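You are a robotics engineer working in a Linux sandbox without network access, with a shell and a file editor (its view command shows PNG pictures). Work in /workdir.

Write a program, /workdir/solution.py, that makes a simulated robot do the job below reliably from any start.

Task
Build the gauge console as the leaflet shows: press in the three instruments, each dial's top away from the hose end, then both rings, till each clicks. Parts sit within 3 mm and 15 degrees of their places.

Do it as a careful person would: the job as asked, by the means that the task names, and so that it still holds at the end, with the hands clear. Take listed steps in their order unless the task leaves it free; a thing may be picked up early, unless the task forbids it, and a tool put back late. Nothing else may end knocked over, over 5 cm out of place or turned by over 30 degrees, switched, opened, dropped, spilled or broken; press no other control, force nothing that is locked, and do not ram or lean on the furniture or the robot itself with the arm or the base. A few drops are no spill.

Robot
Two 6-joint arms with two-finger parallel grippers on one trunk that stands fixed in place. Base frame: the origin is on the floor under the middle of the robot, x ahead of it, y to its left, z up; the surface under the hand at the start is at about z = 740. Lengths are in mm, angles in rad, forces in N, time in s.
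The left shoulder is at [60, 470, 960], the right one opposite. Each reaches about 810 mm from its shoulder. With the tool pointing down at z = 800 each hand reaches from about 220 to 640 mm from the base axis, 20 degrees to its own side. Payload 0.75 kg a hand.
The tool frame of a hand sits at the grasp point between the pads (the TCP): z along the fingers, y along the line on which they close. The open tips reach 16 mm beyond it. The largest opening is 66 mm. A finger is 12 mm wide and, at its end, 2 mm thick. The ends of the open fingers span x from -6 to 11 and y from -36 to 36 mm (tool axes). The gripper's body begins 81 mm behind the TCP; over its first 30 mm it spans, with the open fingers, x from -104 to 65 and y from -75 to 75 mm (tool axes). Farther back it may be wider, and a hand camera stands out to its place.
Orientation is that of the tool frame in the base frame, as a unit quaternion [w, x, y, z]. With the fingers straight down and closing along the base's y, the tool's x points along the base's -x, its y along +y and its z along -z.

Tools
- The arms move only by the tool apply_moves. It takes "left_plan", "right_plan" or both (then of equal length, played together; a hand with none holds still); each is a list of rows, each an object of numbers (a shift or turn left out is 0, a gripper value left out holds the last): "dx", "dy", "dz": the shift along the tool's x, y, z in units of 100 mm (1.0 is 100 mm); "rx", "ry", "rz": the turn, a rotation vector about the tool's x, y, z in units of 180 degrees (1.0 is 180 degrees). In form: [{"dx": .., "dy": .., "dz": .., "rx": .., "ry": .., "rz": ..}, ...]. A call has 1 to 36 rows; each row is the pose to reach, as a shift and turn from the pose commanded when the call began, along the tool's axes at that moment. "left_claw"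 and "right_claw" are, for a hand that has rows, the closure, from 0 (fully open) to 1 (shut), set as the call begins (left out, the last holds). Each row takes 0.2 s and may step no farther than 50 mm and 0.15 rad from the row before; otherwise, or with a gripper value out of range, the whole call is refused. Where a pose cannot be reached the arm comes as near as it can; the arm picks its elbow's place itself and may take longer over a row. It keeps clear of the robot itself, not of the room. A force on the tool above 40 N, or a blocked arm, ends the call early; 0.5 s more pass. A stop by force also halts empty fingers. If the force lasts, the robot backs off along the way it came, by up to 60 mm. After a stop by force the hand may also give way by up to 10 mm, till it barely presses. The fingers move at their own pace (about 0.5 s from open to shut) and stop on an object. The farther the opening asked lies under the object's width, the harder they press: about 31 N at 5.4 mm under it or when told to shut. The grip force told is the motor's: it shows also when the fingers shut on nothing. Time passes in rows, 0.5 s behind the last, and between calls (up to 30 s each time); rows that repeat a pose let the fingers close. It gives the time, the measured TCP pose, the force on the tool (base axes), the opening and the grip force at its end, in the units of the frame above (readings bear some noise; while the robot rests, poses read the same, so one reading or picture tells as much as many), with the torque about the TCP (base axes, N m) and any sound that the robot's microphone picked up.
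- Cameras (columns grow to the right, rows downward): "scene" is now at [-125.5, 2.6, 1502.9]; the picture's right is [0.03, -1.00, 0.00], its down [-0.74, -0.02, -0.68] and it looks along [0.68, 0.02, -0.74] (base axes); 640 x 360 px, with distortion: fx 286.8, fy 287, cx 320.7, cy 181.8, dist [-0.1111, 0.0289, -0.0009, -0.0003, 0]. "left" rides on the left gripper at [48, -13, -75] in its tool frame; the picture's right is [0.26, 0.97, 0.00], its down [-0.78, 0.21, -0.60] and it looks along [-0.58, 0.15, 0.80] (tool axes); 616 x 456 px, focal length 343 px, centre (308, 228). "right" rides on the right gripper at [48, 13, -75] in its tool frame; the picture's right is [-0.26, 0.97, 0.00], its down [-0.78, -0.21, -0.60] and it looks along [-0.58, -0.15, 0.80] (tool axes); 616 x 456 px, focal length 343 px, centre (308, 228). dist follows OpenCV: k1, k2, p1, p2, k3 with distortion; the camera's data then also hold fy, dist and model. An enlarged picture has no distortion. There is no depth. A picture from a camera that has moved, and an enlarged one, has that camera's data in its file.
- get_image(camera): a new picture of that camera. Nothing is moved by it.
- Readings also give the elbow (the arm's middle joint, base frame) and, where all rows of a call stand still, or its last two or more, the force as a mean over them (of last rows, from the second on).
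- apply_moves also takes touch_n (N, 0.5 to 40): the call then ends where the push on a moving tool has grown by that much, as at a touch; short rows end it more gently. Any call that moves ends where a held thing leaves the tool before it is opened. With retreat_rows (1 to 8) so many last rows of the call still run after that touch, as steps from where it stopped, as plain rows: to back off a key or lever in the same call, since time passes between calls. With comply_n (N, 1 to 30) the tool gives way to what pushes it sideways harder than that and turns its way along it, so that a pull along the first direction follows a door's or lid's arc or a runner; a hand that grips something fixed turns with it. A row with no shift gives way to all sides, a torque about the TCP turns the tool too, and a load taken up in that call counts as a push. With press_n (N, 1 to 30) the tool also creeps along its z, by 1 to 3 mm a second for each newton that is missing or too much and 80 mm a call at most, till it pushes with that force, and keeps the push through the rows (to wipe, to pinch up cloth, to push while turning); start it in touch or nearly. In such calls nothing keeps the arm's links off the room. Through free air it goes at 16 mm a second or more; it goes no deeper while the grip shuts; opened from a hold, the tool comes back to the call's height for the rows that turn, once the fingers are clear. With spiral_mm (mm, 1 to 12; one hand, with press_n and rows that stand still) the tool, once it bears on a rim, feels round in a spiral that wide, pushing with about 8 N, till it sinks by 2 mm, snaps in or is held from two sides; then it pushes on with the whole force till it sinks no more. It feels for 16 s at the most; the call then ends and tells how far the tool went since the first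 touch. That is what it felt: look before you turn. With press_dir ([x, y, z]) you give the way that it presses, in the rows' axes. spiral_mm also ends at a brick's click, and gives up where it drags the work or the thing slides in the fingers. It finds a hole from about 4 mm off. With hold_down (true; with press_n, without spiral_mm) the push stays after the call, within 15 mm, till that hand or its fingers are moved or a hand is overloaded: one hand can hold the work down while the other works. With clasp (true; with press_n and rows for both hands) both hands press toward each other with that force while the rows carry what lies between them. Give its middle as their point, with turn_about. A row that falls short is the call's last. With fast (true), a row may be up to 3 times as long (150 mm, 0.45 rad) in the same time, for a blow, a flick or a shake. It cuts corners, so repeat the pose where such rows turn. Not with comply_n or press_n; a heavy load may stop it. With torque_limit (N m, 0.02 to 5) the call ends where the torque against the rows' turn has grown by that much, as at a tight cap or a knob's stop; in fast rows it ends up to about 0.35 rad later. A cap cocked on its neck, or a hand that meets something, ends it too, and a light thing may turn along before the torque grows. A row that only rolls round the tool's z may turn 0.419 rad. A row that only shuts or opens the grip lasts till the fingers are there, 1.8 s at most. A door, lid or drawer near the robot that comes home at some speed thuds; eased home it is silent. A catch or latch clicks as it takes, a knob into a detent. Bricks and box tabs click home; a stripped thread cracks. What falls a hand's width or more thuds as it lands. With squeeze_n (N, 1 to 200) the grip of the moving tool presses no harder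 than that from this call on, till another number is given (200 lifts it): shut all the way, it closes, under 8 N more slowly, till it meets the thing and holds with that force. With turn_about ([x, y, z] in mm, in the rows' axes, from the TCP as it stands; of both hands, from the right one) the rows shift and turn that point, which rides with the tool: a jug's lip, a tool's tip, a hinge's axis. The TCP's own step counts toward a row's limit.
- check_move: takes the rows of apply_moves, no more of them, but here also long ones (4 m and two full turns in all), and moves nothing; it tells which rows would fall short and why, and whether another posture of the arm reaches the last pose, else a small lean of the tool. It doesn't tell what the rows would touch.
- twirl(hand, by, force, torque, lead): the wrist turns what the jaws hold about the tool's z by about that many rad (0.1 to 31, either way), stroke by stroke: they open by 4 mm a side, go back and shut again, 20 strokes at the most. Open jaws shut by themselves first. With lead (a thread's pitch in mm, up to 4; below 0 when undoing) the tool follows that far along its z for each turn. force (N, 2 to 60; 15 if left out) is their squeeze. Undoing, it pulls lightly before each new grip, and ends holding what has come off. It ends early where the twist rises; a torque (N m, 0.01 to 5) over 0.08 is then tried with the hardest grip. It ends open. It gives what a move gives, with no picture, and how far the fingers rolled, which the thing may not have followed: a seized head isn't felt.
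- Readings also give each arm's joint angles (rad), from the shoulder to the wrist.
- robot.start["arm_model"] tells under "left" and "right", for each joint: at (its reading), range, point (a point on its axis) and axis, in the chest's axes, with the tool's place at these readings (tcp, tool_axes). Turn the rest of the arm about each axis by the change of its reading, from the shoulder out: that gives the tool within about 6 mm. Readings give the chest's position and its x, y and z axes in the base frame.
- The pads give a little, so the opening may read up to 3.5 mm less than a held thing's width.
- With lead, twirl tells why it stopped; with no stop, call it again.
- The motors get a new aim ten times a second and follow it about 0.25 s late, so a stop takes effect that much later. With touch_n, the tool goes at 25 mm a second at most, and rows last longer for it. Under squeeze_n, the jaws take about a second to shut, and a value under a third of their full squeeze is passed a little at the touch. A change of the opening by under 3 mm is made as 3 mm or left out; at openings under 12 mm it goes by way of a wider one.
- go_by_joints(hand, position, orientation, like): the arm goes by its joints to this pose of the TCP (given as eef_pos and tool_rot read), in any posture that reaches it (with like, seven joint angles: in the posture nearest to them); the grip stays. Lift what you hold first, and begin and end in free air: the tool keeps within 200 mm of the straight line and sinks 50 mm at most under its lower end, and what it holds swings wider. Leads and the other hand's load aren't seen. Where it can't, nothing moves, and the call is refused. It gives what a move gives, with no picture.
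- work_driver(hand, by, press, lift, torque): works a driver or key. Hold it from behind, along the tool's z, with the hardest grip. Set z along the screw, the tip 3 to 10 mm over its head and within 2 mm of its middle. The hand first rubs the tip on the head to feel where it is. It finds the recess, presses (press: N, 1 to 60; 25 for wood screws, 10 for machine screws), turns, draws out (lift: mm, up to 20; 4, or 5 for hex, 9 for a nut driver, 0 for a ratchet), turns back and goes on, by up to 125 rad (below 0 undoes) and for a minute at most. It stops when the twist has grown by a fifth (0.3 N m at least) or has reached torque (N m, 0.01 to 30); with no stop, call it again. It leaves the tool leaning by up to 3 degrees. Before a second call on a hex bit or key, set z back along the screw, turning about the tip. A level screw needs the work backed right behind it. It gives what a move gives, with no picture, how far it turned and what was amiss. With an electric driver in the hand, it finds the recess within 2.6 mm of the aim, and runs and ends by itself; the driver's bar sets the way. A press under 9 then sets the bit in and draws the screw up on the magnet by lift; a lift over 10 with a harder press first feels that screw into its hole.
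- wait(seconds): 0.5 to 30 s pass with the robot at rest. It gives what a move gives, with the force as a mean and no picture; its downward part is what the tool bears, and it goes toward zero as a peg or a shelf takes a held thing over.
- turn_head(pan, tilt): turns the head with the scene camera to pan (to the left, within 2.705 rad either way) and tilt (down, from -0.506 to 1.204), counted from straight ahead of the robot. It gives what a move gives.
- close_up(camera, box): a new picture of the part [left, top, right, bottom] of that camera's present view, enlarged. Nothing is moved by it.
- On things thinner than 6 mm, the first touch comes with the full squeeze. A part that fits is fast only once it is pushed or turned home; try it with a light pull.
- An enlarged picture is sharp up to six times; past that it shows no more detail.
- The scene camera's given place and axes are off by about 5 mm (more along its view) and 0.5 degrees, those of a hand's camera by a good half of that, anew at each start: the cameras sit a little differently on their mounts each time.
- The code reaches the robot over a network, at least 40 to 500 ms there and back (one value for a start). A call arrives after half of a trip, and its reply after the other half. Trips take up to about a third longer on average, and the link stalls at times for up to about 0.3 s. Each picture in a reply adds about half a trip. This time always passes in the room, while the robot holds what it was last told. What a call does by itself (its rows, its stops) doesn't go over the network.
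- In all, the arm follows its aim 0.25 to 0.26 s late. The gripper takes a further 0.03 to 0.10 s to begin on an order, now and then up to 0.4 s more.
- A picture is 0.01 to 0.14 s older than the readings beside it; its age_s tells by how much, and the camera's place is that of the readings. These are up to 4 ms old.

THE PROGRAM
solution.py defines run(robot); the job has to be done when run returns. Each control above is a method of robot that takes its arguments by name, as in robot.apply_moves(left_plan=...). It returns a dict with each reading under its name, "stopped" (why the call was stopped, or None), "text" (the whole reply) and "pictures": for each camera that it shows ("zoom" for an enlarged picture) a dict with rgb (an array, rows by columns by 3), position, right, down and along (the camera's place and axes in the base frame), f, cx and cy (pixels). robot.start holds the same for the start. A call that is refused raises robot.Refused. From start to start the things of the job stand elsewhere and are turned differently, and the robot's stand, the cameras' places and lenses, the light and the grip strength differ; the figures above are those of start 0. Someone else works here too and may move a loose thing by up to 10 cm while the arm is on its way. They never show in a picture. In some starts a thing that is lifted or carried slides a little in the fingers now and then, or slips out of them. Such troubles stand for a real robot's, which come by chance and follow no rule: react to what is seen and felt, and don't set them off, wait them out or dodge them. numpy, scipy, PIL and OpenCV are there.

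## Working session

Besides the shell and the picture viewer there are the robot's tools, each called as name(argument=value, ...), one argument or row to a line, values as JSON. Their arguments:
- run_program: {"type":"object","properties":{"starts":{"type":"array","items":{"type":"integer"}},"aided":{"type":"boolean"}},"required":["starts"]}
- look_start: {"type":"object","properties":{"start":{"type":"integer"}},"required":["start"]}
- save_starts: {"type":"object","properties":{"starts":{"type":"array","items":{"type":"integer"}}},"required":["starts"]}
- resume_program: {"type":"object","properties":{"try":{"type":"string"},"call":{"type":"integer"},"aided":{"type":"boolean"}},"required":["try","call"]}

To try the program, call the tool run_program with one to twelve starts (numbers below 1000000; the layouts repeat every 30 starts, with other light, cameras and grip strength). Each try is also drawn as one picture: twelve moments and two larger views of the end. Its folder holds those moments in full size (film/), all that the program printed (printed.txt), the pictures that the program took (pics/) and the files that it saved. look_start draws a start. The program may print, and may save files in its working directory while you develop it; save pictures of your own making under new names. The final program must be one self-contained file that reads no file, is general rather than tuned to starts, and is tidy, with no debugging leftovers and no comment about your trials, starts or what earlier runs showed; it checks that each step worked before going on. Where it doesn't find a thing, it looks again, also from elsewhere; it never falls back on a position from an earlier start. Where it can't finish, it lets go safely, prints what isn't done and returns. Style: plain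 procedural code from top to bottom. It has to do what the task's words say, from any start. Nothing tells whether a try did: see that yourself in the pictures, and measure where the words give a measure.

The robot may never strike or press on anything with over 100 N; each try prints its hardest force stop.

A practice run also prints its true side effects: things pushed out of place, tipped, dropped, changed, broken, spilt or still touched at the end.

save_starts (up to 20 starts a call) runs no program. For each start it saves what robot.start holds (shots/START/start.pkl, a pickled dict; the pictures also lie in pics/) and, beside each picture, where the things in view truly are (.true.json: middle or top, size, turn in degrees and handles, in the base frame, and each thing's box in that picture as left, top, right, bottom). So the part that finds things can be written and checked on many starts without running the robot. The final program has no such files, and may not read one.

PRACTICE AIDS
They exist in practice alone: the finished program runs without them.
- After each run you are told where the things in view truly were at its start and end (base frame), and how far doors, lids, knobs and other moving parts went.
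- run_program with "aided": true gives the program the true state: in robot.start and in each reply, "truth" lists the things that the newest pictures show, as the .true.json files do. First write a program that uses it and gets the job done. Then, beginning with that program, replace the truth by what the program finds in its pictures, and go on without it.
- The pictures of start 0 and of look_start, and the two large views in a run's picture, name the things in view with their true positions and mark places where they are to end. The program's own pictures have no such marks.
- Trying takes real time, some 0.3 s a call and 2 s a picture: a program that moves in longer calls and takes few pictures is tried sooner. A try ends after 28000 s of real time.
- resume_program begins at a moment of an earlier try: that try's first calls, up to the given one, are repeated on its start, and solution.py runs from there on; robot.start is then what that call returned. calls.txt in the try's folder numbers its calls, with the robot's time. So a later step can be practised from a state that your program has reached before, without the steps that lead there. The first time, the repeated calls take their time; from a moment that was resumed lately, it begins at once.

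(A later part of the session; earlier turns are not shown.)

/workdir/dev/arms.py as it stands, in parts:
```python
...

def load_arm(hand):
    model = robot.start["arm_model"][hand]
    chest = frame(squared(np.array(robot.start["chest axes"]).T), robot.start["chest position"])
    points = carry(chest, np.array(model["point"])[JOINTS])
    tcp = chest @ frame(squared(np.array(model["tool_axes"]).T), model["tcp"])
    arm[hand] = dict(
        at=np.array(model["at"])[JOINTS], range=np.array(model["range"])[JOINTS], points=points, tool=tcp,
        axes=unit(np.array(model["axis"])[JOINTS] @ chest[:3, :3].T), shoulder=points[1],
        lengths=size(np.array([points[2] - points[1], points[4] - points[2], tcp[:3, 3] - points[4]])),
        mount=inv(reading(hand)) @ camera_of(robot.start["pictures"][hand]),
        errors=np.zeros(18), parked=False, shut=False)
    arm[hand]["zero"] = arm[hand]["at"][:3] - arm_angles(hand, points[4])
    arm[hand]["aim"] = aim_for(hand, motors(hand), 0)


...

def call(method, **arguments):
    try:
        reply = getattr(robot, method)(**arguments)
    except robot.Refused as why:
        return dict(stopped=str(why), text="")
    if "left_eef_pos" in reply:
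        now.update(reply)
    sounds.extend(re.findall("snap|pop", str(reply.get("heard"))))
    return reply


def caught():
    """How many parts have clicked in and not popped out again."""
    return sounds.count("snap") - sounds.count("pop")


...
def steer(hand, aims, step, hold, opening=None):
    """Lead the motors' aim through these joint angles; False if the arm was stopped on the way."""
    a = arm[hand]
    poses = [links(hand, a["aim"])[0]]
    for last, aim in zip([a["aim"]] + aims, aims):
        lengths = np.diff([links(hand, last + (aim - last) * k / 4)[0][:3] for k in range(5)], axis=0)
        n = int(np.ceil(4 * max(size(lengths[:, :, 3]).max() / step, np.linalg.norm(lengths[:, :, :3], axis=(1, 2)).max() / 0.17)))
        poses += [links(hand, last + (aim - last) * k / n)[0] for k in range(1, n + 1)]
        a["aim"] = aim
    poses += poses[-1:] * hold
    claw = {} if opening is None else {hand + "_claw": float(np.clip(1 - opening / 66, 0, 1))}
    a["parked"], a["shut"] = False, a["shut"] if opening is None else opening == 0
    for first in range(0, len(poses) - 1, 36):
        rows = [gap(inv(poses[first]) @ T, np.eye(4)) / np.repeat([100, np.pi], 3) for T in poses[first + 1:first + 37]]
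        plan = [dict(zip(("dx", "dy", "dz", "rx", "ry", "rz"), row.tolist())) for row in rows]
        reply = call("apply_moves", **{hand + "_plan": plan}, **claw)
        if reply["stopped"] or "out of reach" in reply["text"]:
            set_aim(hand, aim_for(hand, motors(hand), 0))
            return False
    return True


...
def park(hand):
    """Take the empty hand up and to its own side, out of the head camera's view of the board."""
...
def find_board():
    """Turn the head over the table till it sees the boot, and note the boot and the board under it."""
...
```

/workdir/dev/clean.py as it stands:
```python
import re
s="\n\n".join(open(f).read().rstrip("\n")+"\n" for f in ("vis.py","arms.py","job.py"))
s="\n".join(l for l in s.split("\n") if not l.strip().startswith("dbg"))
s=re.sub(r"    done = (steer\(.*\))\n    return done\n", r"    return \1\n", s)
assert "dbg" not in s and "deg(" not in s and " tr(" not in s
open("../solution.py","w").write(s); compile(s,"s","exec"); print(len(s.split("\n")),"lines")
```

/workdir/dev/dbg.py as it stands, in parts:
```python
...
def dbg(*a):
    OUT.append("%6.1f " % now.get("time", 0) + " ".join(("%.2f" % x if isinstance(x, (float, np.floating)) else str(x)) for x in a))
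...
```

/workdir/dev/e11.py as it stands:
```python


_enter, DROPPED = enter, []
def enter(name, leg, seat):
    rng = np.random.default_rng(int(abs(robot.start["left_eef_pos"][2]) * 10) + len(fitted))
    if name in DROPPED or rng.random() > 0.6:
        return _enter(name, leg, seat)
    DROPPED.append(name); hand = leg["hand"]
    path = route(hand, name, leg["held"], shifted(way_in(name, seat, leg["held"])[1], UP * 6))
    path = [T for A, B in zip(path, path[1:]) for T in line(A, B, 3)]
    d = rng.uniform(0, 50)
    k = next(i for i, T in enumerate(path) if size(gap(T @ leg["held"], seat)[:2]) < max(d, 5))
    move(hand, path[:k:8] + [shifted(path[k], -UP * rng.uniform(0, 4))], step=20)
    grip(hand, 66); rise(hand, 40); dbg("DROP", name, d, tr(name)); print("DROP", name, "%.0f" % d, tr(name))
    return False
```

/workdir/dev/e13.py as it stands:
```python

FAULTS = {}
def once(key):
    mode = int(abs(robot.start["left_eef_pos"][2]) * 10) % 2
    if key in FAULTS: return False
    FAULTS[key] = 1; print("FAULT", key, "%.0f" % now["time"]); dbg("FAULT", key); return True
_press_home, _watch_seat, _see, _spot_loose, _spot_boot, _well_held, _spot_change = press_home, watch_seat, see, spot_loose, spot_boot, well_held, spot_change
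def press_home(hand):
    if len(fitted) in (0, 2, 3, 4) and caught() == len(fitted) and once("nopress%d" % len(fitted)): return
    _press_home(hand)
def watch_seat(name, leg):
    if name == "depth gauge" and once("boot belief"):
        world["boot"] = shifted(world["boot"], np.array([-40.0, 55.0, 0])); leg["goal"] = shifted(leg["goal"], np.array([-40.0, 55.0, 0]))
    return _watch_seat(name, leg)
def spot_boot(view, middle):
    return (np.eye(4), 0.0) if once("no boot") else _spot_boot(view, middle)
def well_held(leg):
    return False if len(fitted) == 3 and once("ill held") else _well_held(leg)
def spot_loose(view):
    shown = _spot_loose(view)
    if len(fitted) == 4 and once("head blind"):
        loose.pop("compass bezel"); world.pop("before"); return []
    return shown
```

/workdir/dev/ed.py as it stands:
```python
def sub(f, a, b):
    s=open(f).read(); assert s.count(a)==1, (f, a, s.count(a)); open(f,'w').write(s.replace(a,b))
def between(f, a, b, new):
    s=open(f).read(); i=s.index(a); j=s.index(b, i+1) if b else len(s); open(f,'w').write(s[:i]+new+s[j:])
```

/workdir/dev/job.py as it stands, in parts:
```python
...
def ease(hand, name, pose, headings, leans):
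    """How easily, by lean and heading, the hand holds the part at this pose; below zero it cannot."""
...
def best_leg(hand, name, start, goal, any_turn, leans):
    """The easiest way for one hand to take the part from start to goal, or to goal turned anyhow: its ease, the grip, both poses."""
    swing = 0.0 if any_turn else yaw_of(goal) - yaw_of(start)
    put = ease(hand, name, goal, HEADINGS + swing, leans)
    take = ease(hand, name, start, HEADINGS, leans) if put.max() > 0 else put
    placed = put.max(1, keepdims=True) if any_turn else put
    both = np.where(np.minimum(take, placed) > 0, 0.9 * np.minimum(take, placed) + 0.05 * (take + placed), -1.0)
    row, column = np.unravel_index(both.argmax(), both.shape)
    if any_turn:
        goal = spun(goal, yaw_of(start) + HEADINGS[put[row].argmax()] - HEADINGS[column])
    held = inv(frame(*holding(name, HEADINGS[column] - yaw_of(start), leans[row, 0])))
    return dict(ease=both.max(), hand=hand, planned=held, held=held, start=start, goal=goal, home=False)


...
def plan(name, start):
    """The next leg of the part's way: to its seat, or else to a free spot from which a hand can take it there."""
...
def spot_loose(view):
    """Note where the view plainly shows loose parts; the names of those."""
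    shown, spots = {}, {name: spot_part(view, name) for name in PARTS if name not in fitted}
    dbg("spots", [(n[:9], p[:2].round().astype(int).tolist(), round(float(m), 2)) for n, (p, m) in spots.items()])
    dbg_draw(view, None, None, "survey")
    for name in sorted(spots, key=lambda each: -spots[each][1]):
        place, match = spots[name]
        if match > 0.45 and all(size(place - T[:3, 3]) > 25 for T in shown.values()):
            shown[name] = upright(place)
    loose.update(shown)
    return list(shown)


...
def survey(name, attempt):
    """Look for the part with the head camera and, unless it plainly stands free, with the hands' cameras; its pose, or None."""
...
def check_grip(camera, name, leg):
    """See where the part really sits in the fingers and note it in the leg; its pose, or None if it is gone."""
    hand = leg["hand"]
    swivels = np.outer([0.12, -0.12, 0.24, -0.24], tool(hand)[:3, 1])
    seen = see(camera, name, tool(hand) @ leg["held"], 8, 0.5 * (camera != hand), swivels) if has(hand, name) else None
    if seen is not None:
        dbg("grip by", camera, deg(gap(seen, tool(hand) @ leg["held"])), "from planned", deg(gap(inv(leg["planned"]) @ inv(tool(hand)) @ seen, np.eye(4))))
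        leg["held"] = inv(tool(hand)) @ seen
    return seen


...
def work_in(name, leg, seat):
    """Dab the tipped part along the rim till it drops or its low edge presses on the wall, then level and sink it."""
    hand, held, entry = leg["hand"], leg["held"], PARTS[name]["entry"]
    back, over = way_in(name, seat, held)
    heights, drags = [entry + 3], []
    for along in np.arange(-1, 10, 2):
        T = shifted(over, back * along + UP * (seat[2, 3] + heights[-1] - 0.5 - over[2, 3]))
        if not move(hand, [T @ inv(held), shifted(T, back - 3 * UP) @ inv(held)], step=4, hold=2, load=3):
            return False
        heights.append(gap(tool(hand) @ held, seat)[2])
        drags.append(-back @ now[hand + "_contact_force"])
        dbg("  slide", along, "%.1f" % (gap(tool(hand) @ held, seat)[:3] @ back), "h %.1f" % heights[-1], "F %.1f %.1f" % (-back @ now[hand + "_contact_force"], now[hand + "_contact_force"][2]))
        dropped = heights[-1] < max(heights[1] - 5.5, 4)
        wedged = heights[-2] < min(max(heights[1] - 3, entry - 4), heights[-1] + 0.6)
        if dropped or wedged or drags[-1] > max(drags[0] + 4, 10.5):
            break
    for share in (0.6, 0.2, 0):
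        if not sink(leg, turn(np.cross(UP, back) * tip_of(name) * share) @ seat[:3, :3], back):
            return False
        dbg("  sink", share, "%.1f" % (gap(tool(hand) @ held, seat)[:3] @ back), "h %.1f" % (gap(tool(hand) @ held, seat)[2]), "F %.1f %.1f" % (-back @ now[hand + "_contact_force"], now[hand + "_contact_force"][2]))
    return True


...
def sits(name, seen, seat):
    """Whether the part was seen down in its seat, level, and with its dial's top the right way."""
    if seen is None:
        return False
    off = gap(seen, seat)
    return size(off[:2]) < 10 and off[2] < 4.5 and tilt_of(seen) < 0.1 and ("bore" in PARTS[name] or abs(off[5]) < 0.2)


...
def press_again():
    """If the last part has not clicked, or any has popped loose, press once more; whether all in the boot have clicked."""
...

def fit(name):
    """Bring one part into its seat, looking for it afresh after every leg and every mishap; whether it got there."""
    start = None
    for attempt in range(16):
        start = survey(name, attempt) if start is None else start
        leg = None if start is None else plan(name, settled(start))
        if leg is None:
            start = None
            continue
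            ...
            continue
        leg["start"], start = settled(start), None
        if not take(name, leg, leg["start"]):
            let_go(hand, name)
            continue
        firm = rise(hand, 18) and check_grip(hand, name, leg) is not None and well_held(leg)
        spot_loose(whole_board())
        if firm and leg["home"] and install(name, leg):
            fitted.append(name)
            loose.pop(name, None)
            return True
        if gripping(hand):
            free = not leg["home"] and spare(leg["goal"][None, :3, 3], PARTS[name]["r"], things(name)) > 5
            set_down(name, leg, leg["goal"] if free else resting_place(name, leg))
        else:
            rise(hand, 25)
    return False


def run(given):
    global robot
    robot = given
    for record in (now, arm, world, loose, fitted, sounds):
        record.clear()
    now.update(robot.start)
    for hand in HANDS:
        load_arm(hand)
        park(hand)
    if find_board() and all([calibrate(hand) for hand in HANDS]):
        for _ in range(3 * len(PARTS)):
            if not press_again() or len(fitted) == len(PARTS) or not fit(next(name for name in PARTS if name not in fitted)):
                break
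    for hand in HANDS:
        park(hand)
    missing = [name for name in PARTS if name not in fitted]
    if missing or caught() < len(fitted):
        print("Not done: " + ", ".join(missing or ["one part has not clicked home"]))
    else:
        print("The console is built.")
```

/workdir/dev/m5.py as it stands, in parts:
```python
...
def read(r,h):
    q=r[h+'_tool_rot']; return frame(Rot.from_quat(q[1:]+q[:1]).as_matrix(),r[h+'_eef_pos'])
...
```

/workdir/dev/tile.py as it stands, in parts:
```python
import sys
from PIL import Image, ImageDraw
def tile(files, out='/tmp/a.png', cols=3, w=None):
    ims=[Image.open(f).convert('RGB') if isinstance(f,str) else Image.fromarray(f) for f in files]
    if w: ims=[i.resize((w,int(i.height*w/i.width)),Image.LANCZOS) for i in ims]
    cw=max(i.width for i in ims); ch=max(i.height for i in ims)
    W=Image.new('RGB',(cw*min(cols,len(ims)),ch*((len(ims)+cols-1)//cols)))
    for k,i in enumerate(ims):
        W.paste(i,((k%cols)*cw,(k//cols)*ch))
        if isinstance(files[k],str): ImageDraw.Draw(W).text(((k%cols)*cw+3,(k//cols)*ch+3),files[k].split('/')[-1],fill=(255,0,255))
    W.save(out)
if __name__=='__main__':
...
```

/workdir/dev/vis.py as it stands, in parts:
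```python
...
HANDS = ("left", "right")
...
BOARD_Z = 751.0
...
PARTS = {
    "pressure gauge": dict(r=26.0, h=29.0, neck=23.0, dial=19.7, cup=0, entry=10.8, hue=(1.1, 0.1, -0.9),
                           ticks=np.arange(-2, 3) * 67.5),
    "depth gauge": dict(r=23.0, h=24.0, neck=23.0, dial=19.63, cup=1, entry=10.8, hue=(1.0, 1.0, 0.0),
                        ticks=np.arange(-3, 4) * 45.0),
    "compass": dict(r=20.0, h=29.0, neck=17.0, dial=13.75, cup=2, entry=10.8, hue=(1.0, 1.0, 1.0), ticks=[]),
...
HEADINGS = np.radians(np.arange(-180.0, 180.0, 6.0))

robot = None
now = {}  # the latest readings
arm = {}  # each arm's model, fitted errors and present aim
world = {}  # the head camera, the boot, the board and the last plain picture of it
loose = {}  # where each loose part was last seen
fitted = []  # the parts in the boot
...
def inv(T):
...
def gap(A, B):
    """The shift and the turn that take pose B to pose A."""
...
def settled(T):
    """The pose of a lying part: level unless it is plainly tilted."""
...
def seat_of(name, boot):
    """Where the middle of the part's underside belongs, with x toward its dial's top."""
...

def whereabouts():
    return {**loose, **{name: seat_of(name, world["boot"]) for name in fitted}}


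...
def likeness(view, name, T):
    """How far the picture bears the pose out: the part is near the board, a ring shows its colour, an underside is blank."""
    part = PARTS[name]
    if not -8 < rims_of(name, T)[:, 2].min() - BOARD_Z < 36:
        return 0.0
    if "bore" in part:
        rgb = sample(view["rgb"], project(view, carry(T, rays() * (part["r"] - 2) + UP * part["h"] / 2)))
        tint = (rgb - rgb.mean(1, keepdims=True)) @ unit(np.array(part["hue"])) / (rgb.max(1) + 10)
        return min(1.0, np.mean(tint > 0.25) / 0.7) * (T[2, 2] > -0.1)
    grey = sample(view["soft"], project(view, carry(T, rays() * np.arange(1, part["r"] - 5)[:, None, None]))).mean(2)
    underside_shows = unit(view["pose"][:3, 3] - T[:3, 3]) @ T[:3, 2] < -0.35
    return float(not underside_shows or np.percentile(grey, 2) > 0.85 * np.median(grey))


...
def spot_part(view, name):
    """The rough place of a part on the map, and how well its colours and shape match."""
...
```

```bash
cd /workdir/dev; python3 - <<'E'
from ed import *
import re
between('job.py','def fit(name):','        hand = leg["hand"]\n        dbg("PLAN"','''def bring_home(name):
    """Bring one part into its seat, looking for it afresh after every leg and every mishap; whether it got there."""
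    start = None
    for attempt in range(16):
        start = survey(name, attempt) if start is None else start
        if sits(name, start, seat_of(name, world["boot"])):
            return True
        leg = None if start is None else plan(name, settled(start))
        if leg is None:
            start = None
            continue
''')
sub('job.py','''            fitted.append(name)
            loose.pop(name, None)
            return True
''','''            return True
''')
between('job.py','def run(given):',None,'''def missing():
    return [name for name in PARTS if name not in fitted]


def run(robot):
    """Find the boot, calibrate both arms, and fit the parts in order, each only after the last has clicked."""
    global machine
    machine = robot
    for record in (now, arm, world, loose, fitted, sounds):
        record.clear()
    now.update(robot.start)
    for hand in HANDS:
        load_arm(hand)
        park(hand)
    if find_board() and all(calibrate(hand) or calibrate(hand) for hand in HANDS):
        for _ in range(3 * len(PARTS)):
            if not press_again() or not missing() or not bring_home(missing()[0]):
                break
            loose.pop(missing()[0], None)
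            fitted.append(missing()[0])
    for hand in HANDS:
        park(hand)
    if missing() or caught() < len(fitted):
        print("Not done: " + ", ".join(missing() + ["a part that has not clicked home"] * (caught() < len(fitted))))
    else:
        print("The console is built.")
''')
sub('job.py','spots = {}, {name: spot_part(view, name) for name in PARTS if name not in fitted}','spots = {}, {name: spot_part(view, name) for name in missing()}')
sub('job.py','''def missing():
    return [name for name in PARTS if name not in fitted]


''','')
sub('vis.py','''def whereabouts():''','''def missing():
    return [name for name in PARTS if name not in fitted]


def whereabouts():''')
sub('vis.py','robot = None\n','machine = None  # the robot\n')
sub('vis.py','- BOARD_Z < 36','- BOARD_Z < 45')
sub('job.py','''    take = ease(hand, name, start, HEADINGS, leans) if put.max() > 0 else put''','''    taken = ease(hand, name, start, HEADINGS, leans) if put.max() > 0 else put''')
sub('job.py','np.where(np.minimum(take, placed) > 0, 0.9 * np.minimum(take, placed) + 0.05 * (take + placed), -1.0)','np.where(np.minimum(taken, placed) > 0, 0.9 * np.minimum(taken, placed) + 0.05 * (taken + placed), -1.0)')
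sub('arms.py','''        rows = [gap(inv(poses[first])''','''        steps = [gap(inv(poses[first])''')
sub('arms.py','''        plan = [dict(zip(("dx", "dy", "dz", "rx", "ry", "rz"), row.tolist())) for row in rows]
        reply = call("apply_moves", **{hand + "_plan": plan}, **claw)''','''        rows = [dict(zip(("dx", "dy", "dz", "rx", "ry", "rz"), each.tolist())) for each in steps]
        reply = call("apply_moves", **{hand + "_plan": rows}, **claw)''')
sub('arms.py','def load_arm(hand):\n','def load_arm(hand):\n    """Set up the arm\'s model from the start\'s readings, as yet without errors."""\n')
sub('arms.py','def call(method, **arguments):\n','def call(method, **arguments):\n    """Call the robot and note its readings and what it heard; a refusal counts as a stop."""\n')
s=open('arms.py').read(); s=re.sub(r'\brobot\.(start|Refused)',r'machine.\1',s).replace('getattr(robot,','getattr(machine,'); open('arms.py','w').write(s)
for f in ('dbg.py','e11.py','e13.py'):
    s=open(f).read().replace('robot.start','machine.start'); open(f,'w').write(s)
E
cat > e14.py <<'E'

FAULTS = {}
def once(key):
    if key in FAULTS: return False
    FAULTS[key] = 1; print("FAULT", key, "%.0f" % now["time"]); dbg("FAULT", key); return True
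_install, _calibrate = install, calibrate
def install(name, leg):
    return _install(name, leg) and not once("unseen " + name)
def calibrate(hand):
    return _calibrate(hand) and not (hand == "left" and once("calibration"))
E
grep -n "robot" vis.py arms.py job.py | cut -c1-110; sh mk.sh e14.py
```

```text
vis.py:50:machine = None  # the robot
arms.py:103:    """Call the robot and note its readings and what it heard; a refusal counts as a stop."""
job.py:328:    """The level way toward the robot, and the tipped part's pose over the seat before it slides th
job.py:490:def run(robot):
job.py:493:    machine = robot
job.py:496:    now.update(robot.start)
```

run_program(
  starts=[59,60],
  aided=true,
)

```text
start 59: the program ran to its end; ended at 780 s after 330 calls; force stops 0; side effects: none; picture: runs/031_start59/film.png
truly, at the start (base frame, mm): pressure gauge capsule middle [530.0, 145.0, 765.0], turned -40.0 degrees; depth gauge capsule middle [510.0, -100.0, 763.0], turned -155.0 degrees; compass capsule middle [565.0, -175.0, 765.0], turned -60.0 degrees; gauge guard ring middle [590.0, 225.0, 756.0], turned 90.0 degrees; compass bezel middle [610.0, -95.0, 756.0], turned 90.0 degrees; console boot middle [560.0, 20.0, 760.0], turned -90.0 degrees; console job board middle [565.0, 20.0, 750.0], turned -90.0 degrees
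truly, at the end (base frame, mm): pressure gauge capsule middle [524.0, 20.0, 772.0], turned -89.0 degrees; depth gauge capsule middle [582.0, 21.0, 769.0], turned -89.0 degrees; compass capsule middle [634.0, 22.0, 772.0], turned -91.0 degrees; gauge guard ring middle [524.0, 20.0, 785.0], turned 71.0 degrees; compass bezel middle [634.0, 22.0, 784.0], turned 84.0 degrees; blue hose middle [502.0, -405.0, 744.0]; red hose middle [502.0, -523.0, 744.0]; blue hose plug middle [607.0, -373.0, 747.0], turned -90.0 degrees; red hose plug middle [607.0, -555.0, 747.0], turned -90.0 degrees; green hose middle [502.0, -641.0, 744.0]; green hose plug middle [607.0, -609.0, 747.0], turned -90.0 degrees; console boot middle [559.0, 21.0, 760.0], turned -89.0 degrees; console job board middle [565.0, 20.0, 750.0], turned -90.0 degrees
FAULT calibration 34
FAULT unseen pressure gauge 144
FAULT unseen depth gauge 281
FAULT unseen compass 427
FAULT unseen guard ring 522
FAULT unseen compass bezel 685
The console is built.

start 60: the program ran to its end; ended at 761 s after 349 calls; force stops 0; side effects: none; picture: runs/031_start60/film.png
truly, at the start (base frame, mm): pressure gauge capsule middle [530.0, 145.0, 765.0], turned -40.0 degrees; depth gauge capsule middle [510.0, -100.0, 763.0], turned -155.0 degrees; compass capsule middle [565.0, -175.0, 765.0], turned -60.0 degrees; gauge guard ring middle [590.0, 225.0, 756.0], turned 90.0 degrees; compass bezel middle [610.0, -95.0, 756.0], turned 90.0 degrees; blue hose middle [502.0, -405.0, 744.0]; console boot middle [560.0, 20.0, 760.0], turned -90.0 degrees; console job board middle [565.0, 20.0, 750.0], turned -90.0 degrees; blue hose plug middle [607.0, -373.0, 747.0], turned -90.0 degrees; blue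 hose plug middle [607.0, -437.0, 747.0], turned -90.0 degrees; red hose middle [502.0, -523.0, 744.0]
truly, at the end (base frame, mm): pressure gauge capsule middle [524.0, 21.0, 772.0], turned -88.0 degrees; depth gauge capsule middle [582.0, 22.0, 769.0], turned -90.0 degrees; compass capsule middle [634.0, 22.0, 772.0], turned -91.0 degrees; gauge guard ring middle [524.0, 21.0, 785.0], turned 72.0 degrees; compass bezel middle [634.0, 22.0, 784.0], turned 74.0 degrees; blue hose middle [502.0, -405.0, 744.0]; red hose middle [502.0, -523.0, 744.0]; blue hose plug middle [607.0, -373.0, 747.0], turned -90.0 degrees; red hose plug middle [607.0, -555.0, 747.0], turned -90.0 degrees; green hose middle [502.0, -641.0, 744.0]; green hose plug middle [607.0, -609.0, 747.0], turned -90.0 degrees; console boot middle [559.0, 21.0, 760.0], turned -89.0 degrees; console job board middle [565.0, 20.0, 750.0], turned -90.0 degrees
FAULT calibration 27
FAULT unseen pressure gauge 122
FAULT unseen depth gauge 269
FAULT unseen compass 419
FAULT unseen guard ring 504
FAULT unseen compass bezel 698
The console is built.
```

```bash
cd /workdir/dev; python3 clean.py; for f in vis arms job; do cp $f.py ${f}_v6.py; done; python3 sm.py 031; grep -h " found " ../runs/031_*/dbg.txt | tr -s ' ' | cut -c1-120; python3 - <<'E'
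import ast
t=ast.parse(open('../solution.py').read()); F={m.name for m in t.body if isinstance(m,ast.FunctionDef)}
for n in t.body:
    if isinstance(n,ast.FunctionDef):
        st={m.id for m in ast.walk(n) if isinstance(m,ast.Name) and isinstance(m.ctx,ast.Store)}|{a.arg for a in n.args.args}
        if st&F: print(n.name,'shadows',st&F)
E
```

```text
1313 lines
59  | Pl@87 h..gaa---i3(S 20.9 r0.11) Fl | Drs@183 h...g | Dl@222 h...ga--i2(S 29.5 r0.06) Fl | Crs@316 h..g | Cl@348 h....gaaaa---i2(S 23.7 r0.03) Fl | Gl@465 h..ga---i3(S 20.4 r0.23) Fl Fr | Brs@586 h..g | Bl@617 h...gaaa---i1(S 18.3 r0.09) Fl Fr Fl | t=780.2 cpu 234.27
60  | Pl@74 h..gaa---i2(S 23.5 r0.10) Fl Fr | Drs@189 h..g | Dl@217 h..gaa---i1(S 23.8 r0.09) Fl | Crs@302 h..g | Cl@328 h..g | Cl@356 h....ga----i1(S 24.6 r0.03) Fl | Gl@456 h..gaaa---i3(S 20.4 r0.23) Fl Fr Fl Fr | Brs@623 h..g | Bl@649 h..ga---i2(S 20.3 r0.06) Fl Fr | t=760.5 cpu 290.16
 155.5 found left [527.41 21.88 772.05] 0.75 tilt 0 [537.42 21.82 751. ] T[525 20 772] -90 0
 292.9 found left [584.47 22.55 771.17] 0.90 tilt 0 [591.42 20.32 751. ] T[584 20 769] -90 0
 439.0 found left [637.03 23.9 772.25] 0.93 tilt 0 [648.42 23.32 751. ] T[635 21 772] -91 0
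 532.6 found left [526.98 22.47 785.68] 0.64 tilt 0 [538.92 21.82 751. ] T[525 20 785] 71 0
 561.5 found right [526.98 22.47 785.68] 0.64 tilt 0 [538.92 21.82 751. ] T[525 20 785] 71 0
 696.6 found left [635.9 24.91 784.37] 0.69 tilt 1 [661.92 24.82 751. ] T[634 22 784] 84 0
 725.8 found right [634.96 23.42 784.83] 0.70 tilt 0 [661.92 24.82 751. ] T[634 22 784] 84 0
 755.6 found left [635.63 25.35 784.24] 0.76 tilt 0 [639.42 27.82 751. ] T[634 22 784] 84 0
 131.5 found left [535.23 12.24 771.53] 0.58 tilt 1 [546.57 12.74 751. ] T[524 20 772] -90 0
 162.5 found right [535.11 10.41 773.75] 0.66 tilt 1 [546.57 12.74 751. ] T[524 20 772] -90 0
 278.3 found left [591.13 12.5 771.81] 0.87 tilt 0 [600.57 9.74 751. ] T[582 20 769] -91 0
 429.8 found left [643.14 14.92 772.85] 0.90 tilt 1 [653.07 12.74 751. ] T[634 22 772] -91 0
 513.4 found left [533.8 13.46 785.65] 0.51 tilt 0 [558.57 12.74 751. ] T[524 21 785] 72 0
 541.5 found right [534.92 11.38 786.3 ] 0.61 tilt 0 [558.57 12.74 751. ] T[524 21 785] 72 0
 570.8 found left [534.92 11.38 786.3 ] 0.61 tilt 0 [533.07 12.74 751. ] T[524 21 785] 72 0
 599.6 found right [534.92 11.38 786.3 ] 0.61 tilt 0 [533.07 12.74 751. ] T[524 21 785] 72 0
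 707.4 found left [644.46 13.46 784.5 ] 0.65 tilt 0 [671.07 14.24 751. ] T[634 22 784] 74 0
 735.9 found right [644.91 11.65 784.5 ] 0.71 tilt 0 [671.07 14.24 751. ] T[634 22 784] 74 0
```

run_program(
  starts=[1201,2342,3483,4624,5765,6906,8047,9188,10329,11470,12611,13752],
)

```text
start 1201: the program ran to its end; ended at 505 s after 255 calls; force stops 0; side effects: none; picture: runs/032_start1201/film.png
truly, at the start (base frame, mm): pressure gauge capsule middle [530.0, 145.0, 765.0], turned -40.0 degrees; depth gauge capsule middle [510.0, -100.0, 763.0], turned -155.0 degrees; compass capsule middle [565.0, -175.0, 765.0], turned -60.0 degrees; gauge guard ring middle [590.0, 225.0, 756.0], turned 90.0 degrees; compass bezel middle [610.0, -95.0, 756.0], turned 90.0 degrees; console boot middle [560.0, 20.0, 760.0], turned -90.0 degrees; console job board middle [565.0, 20.0, 750.0], turned -90.0 degrees; blue hose middle [502.0, -405.0, 744.0]
truly, at the end (base frame, mm): pressure gauge capsule middle [524.0, 21.0, 772.0], turned -90.0 degrees; depth gauge capsule middle [582.0, 22.0, 769.0], turned -89.0 degrees; compass capsule middle [634.0, 22.0, 772.0], turned -91.0 degrees; gauge guard ring middle [524.0, 21.0, 785.0], turned 65.0 degrees; compass bezel middle [634.0, 22.0, 784.0], turned 76.0 degrees; blue hose middle [502.0, -405.0, 744.0]; red hose middle [502.0, -523.0, 744.0]; blue hose plug middle [607.0, -373.0, 747.0], turned -90.0 degrees; blue hose plug middle [607.0, -437.0, 747.0], turned -90.0 degrees; red hose plug middle [607.0, -491.0, 747.0], turned -90.0 degrees; red hose plug middle [607.0, -555.0, 747.0], turned -90.0 degrees; green hose middle [502.0, -641.0, 744.0]; green hose plug middle [607.0, -609.0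, 747.0], turned -90.0 degrees; console boot middle [559.0, 21.0, 760.0], turned -89.0 degrees; console job board middle [565.0, 20.0, 750.0], turned -90.0 degrees; green hose plug middle [607.0, -673.0, 747.0], turned -90.0 degrees
The console is built.

start 2342: the program ran to its end; ended at 393 s after 254 calls; force stops 0; side effects: none; picture: runs/032_start2342/film.png
truly, at the start (base frame, mm): pressure gauge capsule middle [530.0, 145.0, 765.0], turned -40.0 degrees; depth gauge capsule middle [510.0, -100.0, 763.0], turned -155.0 degrees; compass capsule middle [565.0, -175.0, 765.0], turned -60.0 degrees; gauge guard ring middle [590.0, 225.0, 756.0], turned 90.0 degrees; compass bezel middle [610.0, -95.0, 756.0], turned 90.0 degrees; console boot middle [560.0, 20.0, 760.0], turned -90.0 degrees; console job board middle [565.0, 20.0, 750.0], turned -90.0 degrees; blue hose middle [502.0, -405.0, 744.0]
truly, at the end (base frame, mm): pressure gauge capsule middle [524.0, 22.0, 772.0], turned -90.0 degrees; depth gauge capsule middle [582.0, 22.0, 769.0], turned -90.0 degrees; compass capsule middle [634.0, 22.0, 772.0], turned -91.0 degrees; gauge guard ring middle [524.0, 22.0, 785.0], turned 70.0 degrees; compass bezel middle [634.0, 22.0, 784.0], turned 84.0 degrees; blue hose middle [502.0, -405.0, 744.0]; red hose middle [502.0, -523.0, 744.0]; blue hose plug middle [607.0, -373.0, 747.0], turned -90.0 degrees; red hose plug middle [607.0, -555.0, 747.0], turned -90.0 degrees; green hose middle [502.0, -641.0, 744.0]; green hose plug middle [607.0, -609.0, 747.0], turned -90.0 degrees; console boot middle [560.0, 22.0, 760.0], turned -90.0 degrees; console job board middle [565.0, 20.0, 750.0], turned -90.0 degrees
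The console is built.

start 3483: the program ran to its end; ended at 448 s after 258 calls; force stops 0; side effects: none; picture: runs/032_start3483/film.png
truly, at the start (base frame, mm): pressure gauge capsule middle [530.0, 145.0, 765.0], turned -40.0 degrees; depth gauge capsule middle [510.0, -100.0, 763.0], turned -155.0 degrees; compass capsule middle [565.0, -175.0, 765.0], turned -60.0 degrees; gauge guard ring middle [590.0, 225.0, 756.0], turned 90.0 degrees; compass bezel middle [610.0, -95.0, 756.0], turned 90.0 degrees; console boot middle [560.0, 20.0, 760.0], turned -90.0 degrees; console job board middle [565.0, 20.0, 750.0], turned -90.0 degrees; blue hose middle [502.0, -405.0, 744.0]
truly, at the end (base frame, mm): pressure gauge capsule middle [524.0, 21.0, 772.0], turned -89.0 degrees; depth gauge capsule middle [582.0, 21.0, 769.0], turned -90.0 degrees; compass capsule middle [634.0, 21.0, 772.0], turned -92.0 degrees; gauge guard ring middle [524.0, 21.0, 785.0], turned 71.0 degrees; compass bezel middle [634.0, 21.0, 784.0], turned 84.0 degrees; blue hose middle [502.0, -405.0, 744.0]; red hose middle [502.0, -523.0, 744.0]; blue hose plug middle [607.0, -373.0, 747.0], turned -90.0 degrees; red hose plug middle [607.0, -555.0, 747.0], turned -90.0 degrees; green hose middle [502.0, -641.0, 744.0]; green hose plug middle [607.0, -609.0, 747.0], turned -90.0 degrees; console boot middle [560.0, 21.0, 760.0], turned -90.0 degrees; console job board middle [565.0, 20.0, 750.0], turned -90.0 degrees
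The console is built.

start 4624: the program ran to its end; ended at 534 s after 271 calls; force stops 0; side effects: none; picture: runs/032_start4624/film.png
truly, at the start (base frame, mm): pressure gauge capsule middle [530.0, 145.0, 765.0], turned -40.0 degrees; depth gauge capsule middle [510.0, -100.0, 763.0], turned -155.0 degrees; compass capsule middle [565.0, -175.0, 765.0], turned -60.0 degrees; gauge guard ring middle [590.0, 225.0, 756.0], turned 90.0 degrees; compass bezel middle [610.0, -95.0, 756.0], turned 90.0 degrees; console boot middle [560.0, 20.0, 760.0], turned -90.0 degrees; console job board middle [565.0, 20.0, 750.0], turned -90.0 degrees; blue hose middle [502.0, -405.0, 744.0]
truly, at the end (base frame, mm): pressure gauge capsule middle [524.0, 20.0, 772.0], turned -90.0 degrees; depth gauge capsule middle [582.0, 20.0, 769.0], turned -90.0 degrees; compass capsule middle [634.0, 20.0, 772.0], turned -91.0 degrees; gauge guard ring middle [524.0, 20.0, 785.0], turned 66.0 degrees; compass bezel middle [634.0, 20.0, 784.0], turned 84.0 degrees; blue hose middle [502.0, -405.0, 744.0]; red hose middle [502.0, -523.0, 744.0]; blue hose plug middle [607.0, -373.0, 747.0], turned -90.0 degrees; blue hose plug middle [607.0, -437.0, 747.0], turned -90.0 degrees; red hose plug middle [607.0, -491.0, 747.0], turned -90.0 degrees; red hose plug middle [607.0, -555.0, 747.0], turned -90.0 degrees; green hose middle [502.0, -641.0, 744.0]; green hose plug middle [607.0, -609.0, 747.0], turned -90.0 degrees; console boot middle [559.0, 20.0, 760.0], turned -90.0 degrees; console job board middle [565.0, 20.0, 750.0], turned -90.0 degrees
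The console is built.

start 5765: the program ran to its end; ended at 379 s after 252 calls; force stops 0; side effects: none; picture: runs/032_start5765/film.png
truly, at the start (base frame, mm): pressure gauge capsule middle [530.0, 145.0, 765.0], turned -40.0 degrees; depth gauge capsule middle [510.0, -100.0, 763.0], turned -155.0 degrees; compass capsule middle [565.0, -175.0, 765.0], turned -60.0 degrees; gauge guard ring middle [590.0, 225.0, 756.0], turned 90.0 degrees; compass bezel middle [610.0, -95.0, 756.0], turned 90.0 degrees; console boot middle [560.0, 20.0, 760.0], turned -90.0 degrees; console job board middle [565.0, 20.0, 750.0], turned -90.0 degrees; blue hose middle [502.0, -405.0, 744.0]; blue hose plug middle [607.0, -373.0, 747.0], turned -90.0 degrees
truly, at the end (base frame, mm): pressure gauge capsule middle [523.0, 21.0, 772.0], turned -90.0 degrees; depth gauge capsule middle [581.0, 20.0, 769.0], turned -90.0 degrees; compass capsule middle [633.0, 20.0, 772.0], turned -92.0 degrees; gauge guard ring middle [523.0, 21.0, 785.0], turned 67.0 degrees; compass bezel middle [633.0, 20.0, 784.0], turned 74.0 degrees; blue hose middle [502.0, -405.0, 744.0]; red hose middle [502.0, -523.0, 744.0]; blue hose plug middle [607.0, -373.0, 747.0], turned -90.0 degrees; red hose plug middle [607.0, -491.0, 747.0], turned -90.0 degrees; red hose plug middle [607.0, -555.0, 747.0], turned -90.0 degrees; green hose middle [502.0, -641.0, 744.0]; green hose plug middle [607.0, -609.0, 747.0], turned -90.0 degrees; console boot middle [558.0, 21.0, 760.0], turned -90.0 degrees; console job board middle [565.0, 20.0, 750.0], turned -90.0 degrees; green hose plug middle [607.0, -673.0, 747.0], turned -90.0 degrees
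The console is built.

start 6906: the program ran to its end; ended at 425 s after 284 calls; force stops 0; side effects: none; picture: runs/032_start6906/film.png
truly, at the start (base frame, mm): pressure gauge capsule middle [530.0, 145.0, 765.0], turned -40.0 degrees; depth gauge capsule middle [510.0, -100.0, 763.0], turned -155.0 degrees; compass capsule middle [565.0, -175.0, 765.0], turned -60.0 degrees; gauge guard ring middle [590.0, 225.0, 756.0], turned 90.0 degrees; compass bezel middle [610.0, -95.0, 756.0], turned 90.0 degrees; blue hose middle [502.0, -405.0, 744.0]; console boot middle [560.0, 20.0, 760.0], turned -90.0 degrees; blue hose plug middle [607.0, -373.0, 747.0], turned -90.0 degrees; console job board middle [565.0, 20.0, 750.0], turned -90.0 degrees; blue hose plug middle [607.0, -437.0, 747.0], turned -90.0 degrees; red hose middle [502.0, -523.0, 744.0]
truly, at the end (base frame, mm): pressure gauge capsule middle [523.0, 20.0, 772.0], turned -90.0 degrees; depth gauge capsule middle [581.0, 20.0, 769.0], turned -89.0 degrees; compass capsule middle [633.0, 20.0, 772.0], turned -92.0 degrees; gauge guard ring middle [523.0, 20.0, 785.0], turned 72.0 degrees; compass bezel middle [633.0, 20.0, 784.0], turned 103.0 degrees; blue hose middle [502.0, -405.0, 744.0]; red hose middle [502.0, -523.0, 744.0]; blue hose plug middle [607.0, -373.0, 747.0], turned -90.0 degrees; red hose plug middle [607.0, -555.0, 747.0], turned -90.0 degrees; green hose middle [502.0, -641.0, 744.0]; green hose plug middle [607.0, -609.0, 747.0], turned -90.0 degrees; console boot middle [558.0, 20.0, 760.0], turned -90.0 degrees; console job board middle [565.0, 20.0, 750.0], turned -90.0 degrees
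The console is built.

start 8047: the program ran to its end; ended at 395 s after 250 calls; force stops 0; side effects: none; picture: runs/032_start8047/film.png
truly, at the start (base frame, mm): pressure gauge capsule middle [530.0, 145.0, 765.0], turned -40.0 degrees; depth gauge capsule middle [510.0, -100.0, 763.0], turned -155.0 degrees; compass capsule middle [565.0, -175.0, 765.0], turned -60.0 degrees; gauge guard ring middle [590.0, 225.0, 756.0], turned 90.0 degrees; compass bezel middle [610.0, -95.0, 756.0], turned 90.0 degrees; blue hose middle [502.0, -405.0, 744.0]; console boot middle [560.0, 20.0, 760.0], turned -90.0 degrees; console job board middle [565.0, 20.0, 750.0], turned -90.0 degrees; blue hose plug middle [607.0, -373.0, 747.0], turned -90.0 degrees; blue hose plug middle [607.0, -437.0, 747.0], turned -90.0 degrees; red hose middle [502.0, -523.0, 744.0]
truly, at the end (base frame, mm): pressure gauge capsule middle [523.0, 21.0, 772.0], turned -88.0 degrees; depth gauge capsule middle [581.0, 21.0, 769.0], turned -89.0 degrees; compass capsule middle [633.0, 21.0, 772.0], turned -91.0 degrees; gauge guard ring middle [523.0, 21.0, 785.0], turned 72.0 degrees; compass bezel middle [633.0, 21.0, 784.0], turned 77.0 degrees; blue hose middle [502.0, -405.0, 744.0]; red hose middle [502.0, -523.0, 744.0]; blue hose plug middle [607.0, -373.0, 747.0], turned -90.0 degrees; blue hose plug middle [607.0, -437.0, 747.0], turned -90.0 degrees; red hose plug middle [607.0, -491.0, 747.0], turned -90.0 degrees; red hose plug middle [607.0, -555.0, 747.0], turned -90.0 degrees; green hose middle [502.0, -641.0, 744.0]; green hose plug middle [607.0, -609.0, 747.0], turned -90.0 degrees; console boot middle [558.0, 21.0, 760.0], turned -90.0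 degrees; console job board middle [565.0, 20.0, 750.0], turned -90.0 degrees; green hose plug middle [607.0, -673.0, 747.0], turned -90.0 degrees
The console is built.

start 9188: the program ran to its end; ended at 470 s after 250 calls; force stops 0; side effects: none; picture: runs/032_start9188/film.png
truly, at the start (base frame, mm): pressure gauge capsule middle [530.0, 145.0, 765.0], turned -40.0 degrees; depth gauge capsule middle [510.0, -100.0, 763.0], turned -155.0 degrees; compass capsule middle [565.0, -175.0, 765.0], turned -60.0 degrees; gauge guard ring middle [590.0, 225.0, 756.0], turned 90.0 degrees; compass bezel middle [610.0, -95.0, 756.0], turned 90.0 degrees; console boot middle [560.0, 20.0, 760.0], turned -90.0 degrees; console job board middle [565.0, 20.0, 750.0], turned -90.0 degrees; blue hose middle [502.0, -405.0, 744.0]
truly, at the end (base frame, mm): pressure gauge capsule middle [524.0, 21.0, 772.0], turned -90.0 degrees; depth gauge capsule middle [582.0, 21.0, 769.0], turned -90.0 degrees; compass capsule middle [634.0, 21.0, 772.0], turned -92.0 degrees; gauge guard ring middle [524.0, 21.0, 785.0], turned 72.0 degrees; compass bezel middle [634.0, 21.0, 784.0], turned 83.0 degrees; blue hose middle [502.0, -405.0, 744.0]; red hose middle [502.0, -523.0, 744.0]; blue hose plug middle [607.0, -373.0, 747.0], turned -90.0 degrees; red hose plug middle [607.0, -555.0, 747.0], turned -90.0 degrees; green hose middle [502.0, -641.0, 744.0]; green hose plug middle [607.0, -609.0, 747.0], turned -90.0 degrees; console boot middle [559.0, 21.0, 760.0], turned -90.0 degrees; console job board middle [565.0, 20.0, 750.0], turned -90.0 degrees
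The console is built.

start 10329: the program ran to its end; ended at 415 s after 264 calls; force stops 0; side effects: none; picture: runs/032_start10329/film.png
truly, at the start (base frame, mm): pressure gauge capsule middle [530.0, 145.0, 765.0], turned -40.0 degrees; depth gauge capsule middle [510.0, -100.0, 763.0], turned -155.0 degrees; compass capsule middle [565.0, -175.0, 765.0], turned -60.0 degrees; gauge guard ring middle [590.0, 225.0, 756.0], turned 90.0 degrees; compass bezel middle [610.0, -95.0, 756.0], turned 90.0 degrees; console boot middle [560.0, 20.0, 760.0], turned -90.0 degrees; console job board middle [565.0, 20.0, 750.0], turned -90.0 degrees
truly, at the end (base frame, mm): pressure gauge capsule middle [523.0, 21.0, 772.0], turned -91.0 degrees; depth gauge capsule middle [581.0, 20.0, 769.0], turned -90.0 degrees; compass capsule middle [633.0, 19.0, 772.0], turned -93.0 degrees; gauge guard ring middle [523.0, 21.0, 785.0], turned 78.0 degrees; compass bezel middle [633.0, 19.0, 784.0], turned 73.0 degrees; blue hose middle [502.0, -405.0, 744.0]; red hose middle [502.0, -523.0, 744.0]; blue hose plug middle [607.0, -373.0, 747.0], turned -90.0 degrees; red hose plug middle [607.0, -555.0, 747.0], turned -90.0 degrees; green hose middle [502.0, -641.0, 744.0]; green hose plug middle [607.0, -609.0, 747.0], turned -90.0 degrees; console boot middle [558.0, 20.0, 760.0], turned -91.0 degrees; console job board middle [565.0, 20.0, 750.0], turned -90.0 degrees
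The console is built.

start 11470: the program ran to its end; ended at 391 s after 246 calls; force stops 0; side effects: none; picture: runs/032_start11470/film.png
truly, at the start (base frame, mm): pressure gauge capsule middle [530.0, 145.0, 765.0], turned -40.0 degrees; depth gauge capsule middle [510.0, -100.0, 763.0], turned -155.0 degrees; compass capsule middle [565.0, -175.0, 765.0], turned -60.0 degrees; gauge guard ring middle [590.0, 225.0, 756.0], turned 90.0 degrees; compass bezel middle [610.0, -95.0, 756.0], turned 90.0 degrees; console boot middle [560.0, 20.0, 760.0], turned -90.0 degrees
truly, at the end (base frame, mm): pressure gauge capsule middle [523.0, 20.0, 772.0], turned -90.0 degrees; depth gauge capsule middle [581.0, 20.0, 769.0], turned -89.0 degrees; compass capsule middle [633.0, 20.0, 772.0], turned -92.0 degrees; gauge guard ring middle [523.0, 20.0, 785.0], turned 72.0 degrees; compass bezel middle [633.0, 20.0, 784.0], turned 74.0 degrees; blue hose middle [502.0, -405.0, 744.0]; red hose middle [502.0, -523.0, 744.0]; blue hose plug middle [607.0, -373.0, 747.0], turned -90.0 degrees; blue hose plug middle [607.0, -437.0, 747.0], turned -90.0 degrees; red hose plug middle [607.0, -555.0, 747.0], turned -90.0 degrees; green hose middle [502.0, -641.0, 744.0]; green hose plug middle [607.0, -609.0, 747.0], turned -90.0 degrees; console boot middle [558.0, 20.0, 760.0], turned -90.0 degrees; console job board middle [565.0, 20.0, 750.0], turned -90.0 degrees
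The console is built.

start 12611: the program ran to its end; ended at 481 s after 270 calls; force stops 0; side effects: none; picture: runs/032_start12611/film.png
truly, at the start (base frame, mm): pressure gauge capsule middle [530.0, 145.0, 765.0], turned -40.0 degrees; depth gauge capsule middle [510.0, -100.0, 763.0], turned -155.0 degrees; compass capsule middle [565.0, -175.0, 765.0], turned -60.0 degrees; gauge guard ring middle [590.0, 225.0, 756.0], turned 90.0 degrees; compass bezel middle [610.0, -95.0, 756.0], turned 90.0 degrees; console boot middle [560.0, 20.0, 760.0], turned -90.0 degrees; console job board middle [565.0, 20.0, 750.0], turned -90.0 degrees; blue hose middle [502.0, -405.0, 744.0]; blue hose plug middle [607.0, -373.0, 747.0], turned -90.0 degrees; blue hose plug middle [607.0, -437.0, 747.0], turned -90.0 degrees; red hose middle [502.0, -523.0, 744.0]
truly, at the end (base frame, mm): pressure gauge capsule middle [524.0, 21.0, 772.0], turned -89.0 degrees; depth gauge capsule middle [582.0, 22.0, 769.0], turned -90.0 degrees; compass capsule middle [634.0, 22.0, 772.0], turned -90.0 degrees; gauge guard ring middle [524.0, 21.0, 785.0], turned 72.0 degrees; compass bezel middle [634.0, 22.0, 784.0], turned 76.0 degrees; blue hose middle [502.0, -405.0, 744.0]; red hose middle [502.0, -523.0, 744.0]; blue hose plug middle [607.0, -373.0, 747.0], turned -90.0 degrees; red hose plug middle [607.0, -555.0, 747.0], turned -90.0 degrees; green hose middle [502.0, -641.0, 744.0]; green hose plug middle [607.0, -609.0, 747.0], turned -90.0 degrees; console boot middle [559.0, 22.0, 760.0], turned -89.0 degrees; console job board middle [565.0, 20.0, 750.0], turned -90.0 degrees
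The console is built.

start 13752: the program ran to its end; ended at 526 s after 260 calls; force stops 0; side effects: none; picture: runs/032_start13752/film.png
truly, at the start (base frame, mm): pressure gauge capsule middle [530.0, 145.0, 765.0], turned -40.0 degrees; depth gauge capsule middle [510.0, -100.0, 763.0], turned -155.0 degrees; compass capsule middle [565.0, -175.0, 765.0], turned -60.0 degrees; gauge guard ring middle [590.0, 225.0, 756.0], turned 90.0 degrees; compass bezel middle [610.0, -95.0, 756.0], turned 90.0 degrees; yellow hose middle [502.0, -759.0, 744.0]; green hose middle [503.0, -641.0, 744.0]; black hose middle [503.0, -877.0, 744.0]; red hose middle [502.0, -523.0, 744.0]; yellow hose plug middle [608.0, -727.0, 747.0], turned -90.0 degrees; green hose plug middle [608.0, -673.0, 747.0], turned -90.0 degrees; yellow hose plug middle [608.0, -791.0, 747.0], turned -90.0 degrees; green hose plug middle [608.0, -609.0, 747.0], turned -90.0 degrees; black hose plug middle [608.0, -845.0, 747.0], turned -90.0 degrees; red hose plug middle [608.0, -555.0, 747.0], turned -90.0 degrees; orange hose middle [502.0, -995.0, 744.0]
truly, at the end (base frame, mm): pressure gauge capsule middle [523.0, 21.0, 772.0], turned -90.0 degrees; depth gauge capsule middle [581.0, 21.0, 769.0], turned -90.0 degrees; compass capsule middle [633.0, 21.0, 772.0], turned -92.0 degrees; gauge guard ring middle [523.0, 21.0, 785.0], turned 70.0 degrees; compass bezel middle [633.0, 21.0, 784.0], turned 80.0 degrees; blue hose middle [502.0, -405.0, 744.0]; red hose middle [502.0, -523.0, 744.0]; blue hose plug middle [608.0, -373.0, 747.0], turned -90.0 degrees; red hose plug middle [608.0, -555.0, 747.0], turned -90.0 degrees; green hose middle [503.0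, -641.0, 744.0]; green hose plug middle [608.0, -609.0, 747.0], turned -90.0 degrees; console boot middle [558.0, 21.0, 760.0], turned -90.0 degrees; console job board middle [565.0, 20.0, 750.0], turned -90.0 degrees; green hose plug middle [608.0, -673.0, 747.0], turned -90.0 degrees
The console is built.
```

```bash
cd /workdir/runs; ls 032_start6906; ls 032_start6906/pics | tail -4; cut -d' ' -f4- 032_start*/calls.txt | sort | uniq -c | sort -rn | head; cd ../dev; python3 - <<'E'
import glob,json,re,cv2,numpy as np
from tile import tile
ims=[]
for d in sorted(glob.glob('../runs/032_start*'),key=lambda s:int(s.split('start')[1])):
    ps=sorted(p for p in glob.glob(d+'/pics/*.png') if 'zoom' in p or 'close' in p)
    im=cv2.imread(ps[-1])[:,:,::-1].copy(); cv2.putText(im,d.split('start')[1],(6,40),0,1.3,(0,255,0),3); ims.append(im)
tile(ims,cols=4,w=300)
# boot x,y,yaw ; P, D, C, guard, bezel (x,y,yaw) as reported at the end
R={1201:(559,21,-89,524,21,-90,582,22,-89,634,22,-91),2342:(560,22,-90,524,22,-90,582,22,-90,634,22,-91),3483:(560,21,-90,524,21,-89,582,21,-90,634,21,-92),4624:(559,20,-90,524,20,-90,582,20,-90,634,20,-91),5765:(558,21,-90,523,21,-90,581,20,-90,633,20,-92),6906:(558,20,-90,523,20,-90,581,20,-89,633,20,-92),8047:(558,21,-90,523,21,-88,581,21,-89,633,21,-91),9188:(559,21,-90,524,21,-90,582,21,-90,634,21,-92),10329:(558,20,-91,523,21,-91,581,20,-90,633,19,-93),11470:(558,20,-90,523,20,-90,581,20,-89,633,20,-92),12611:(559,22,-89,524,21,-89,582,22,-90,634,22,-90),13752:(558,21,-90,523,21,-90,581,21,-90,633,21,-92)}
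w=[]
for r in R.values():
    a=np.radians(r[2]+90)
    for k,x in enumerate((-35,23,75)):
        p=np.array(r[3+3*k:6+3*k]); w.append((np.hypot(p[0]-r[0]-x*np.cos(a),p[1]-r[1]-x*np.sin(a)),abs(p[2]-r[2])))
print('worst offset mm, worst turn deg',np.max(w,0).round(1))
E
```

```text
calls.txt
film
film.png
pics
printed.txt
solution.py
313_zoom.json
313_zoom.png
322_zoom.json
322_zoom.png
   1749 apply_moves
   1116 close_up
    199 go_by_joints
     36 get_image
     12 turn_head
      2 wait
worst offset mm, worst turn deg [1.3 2. ]
```

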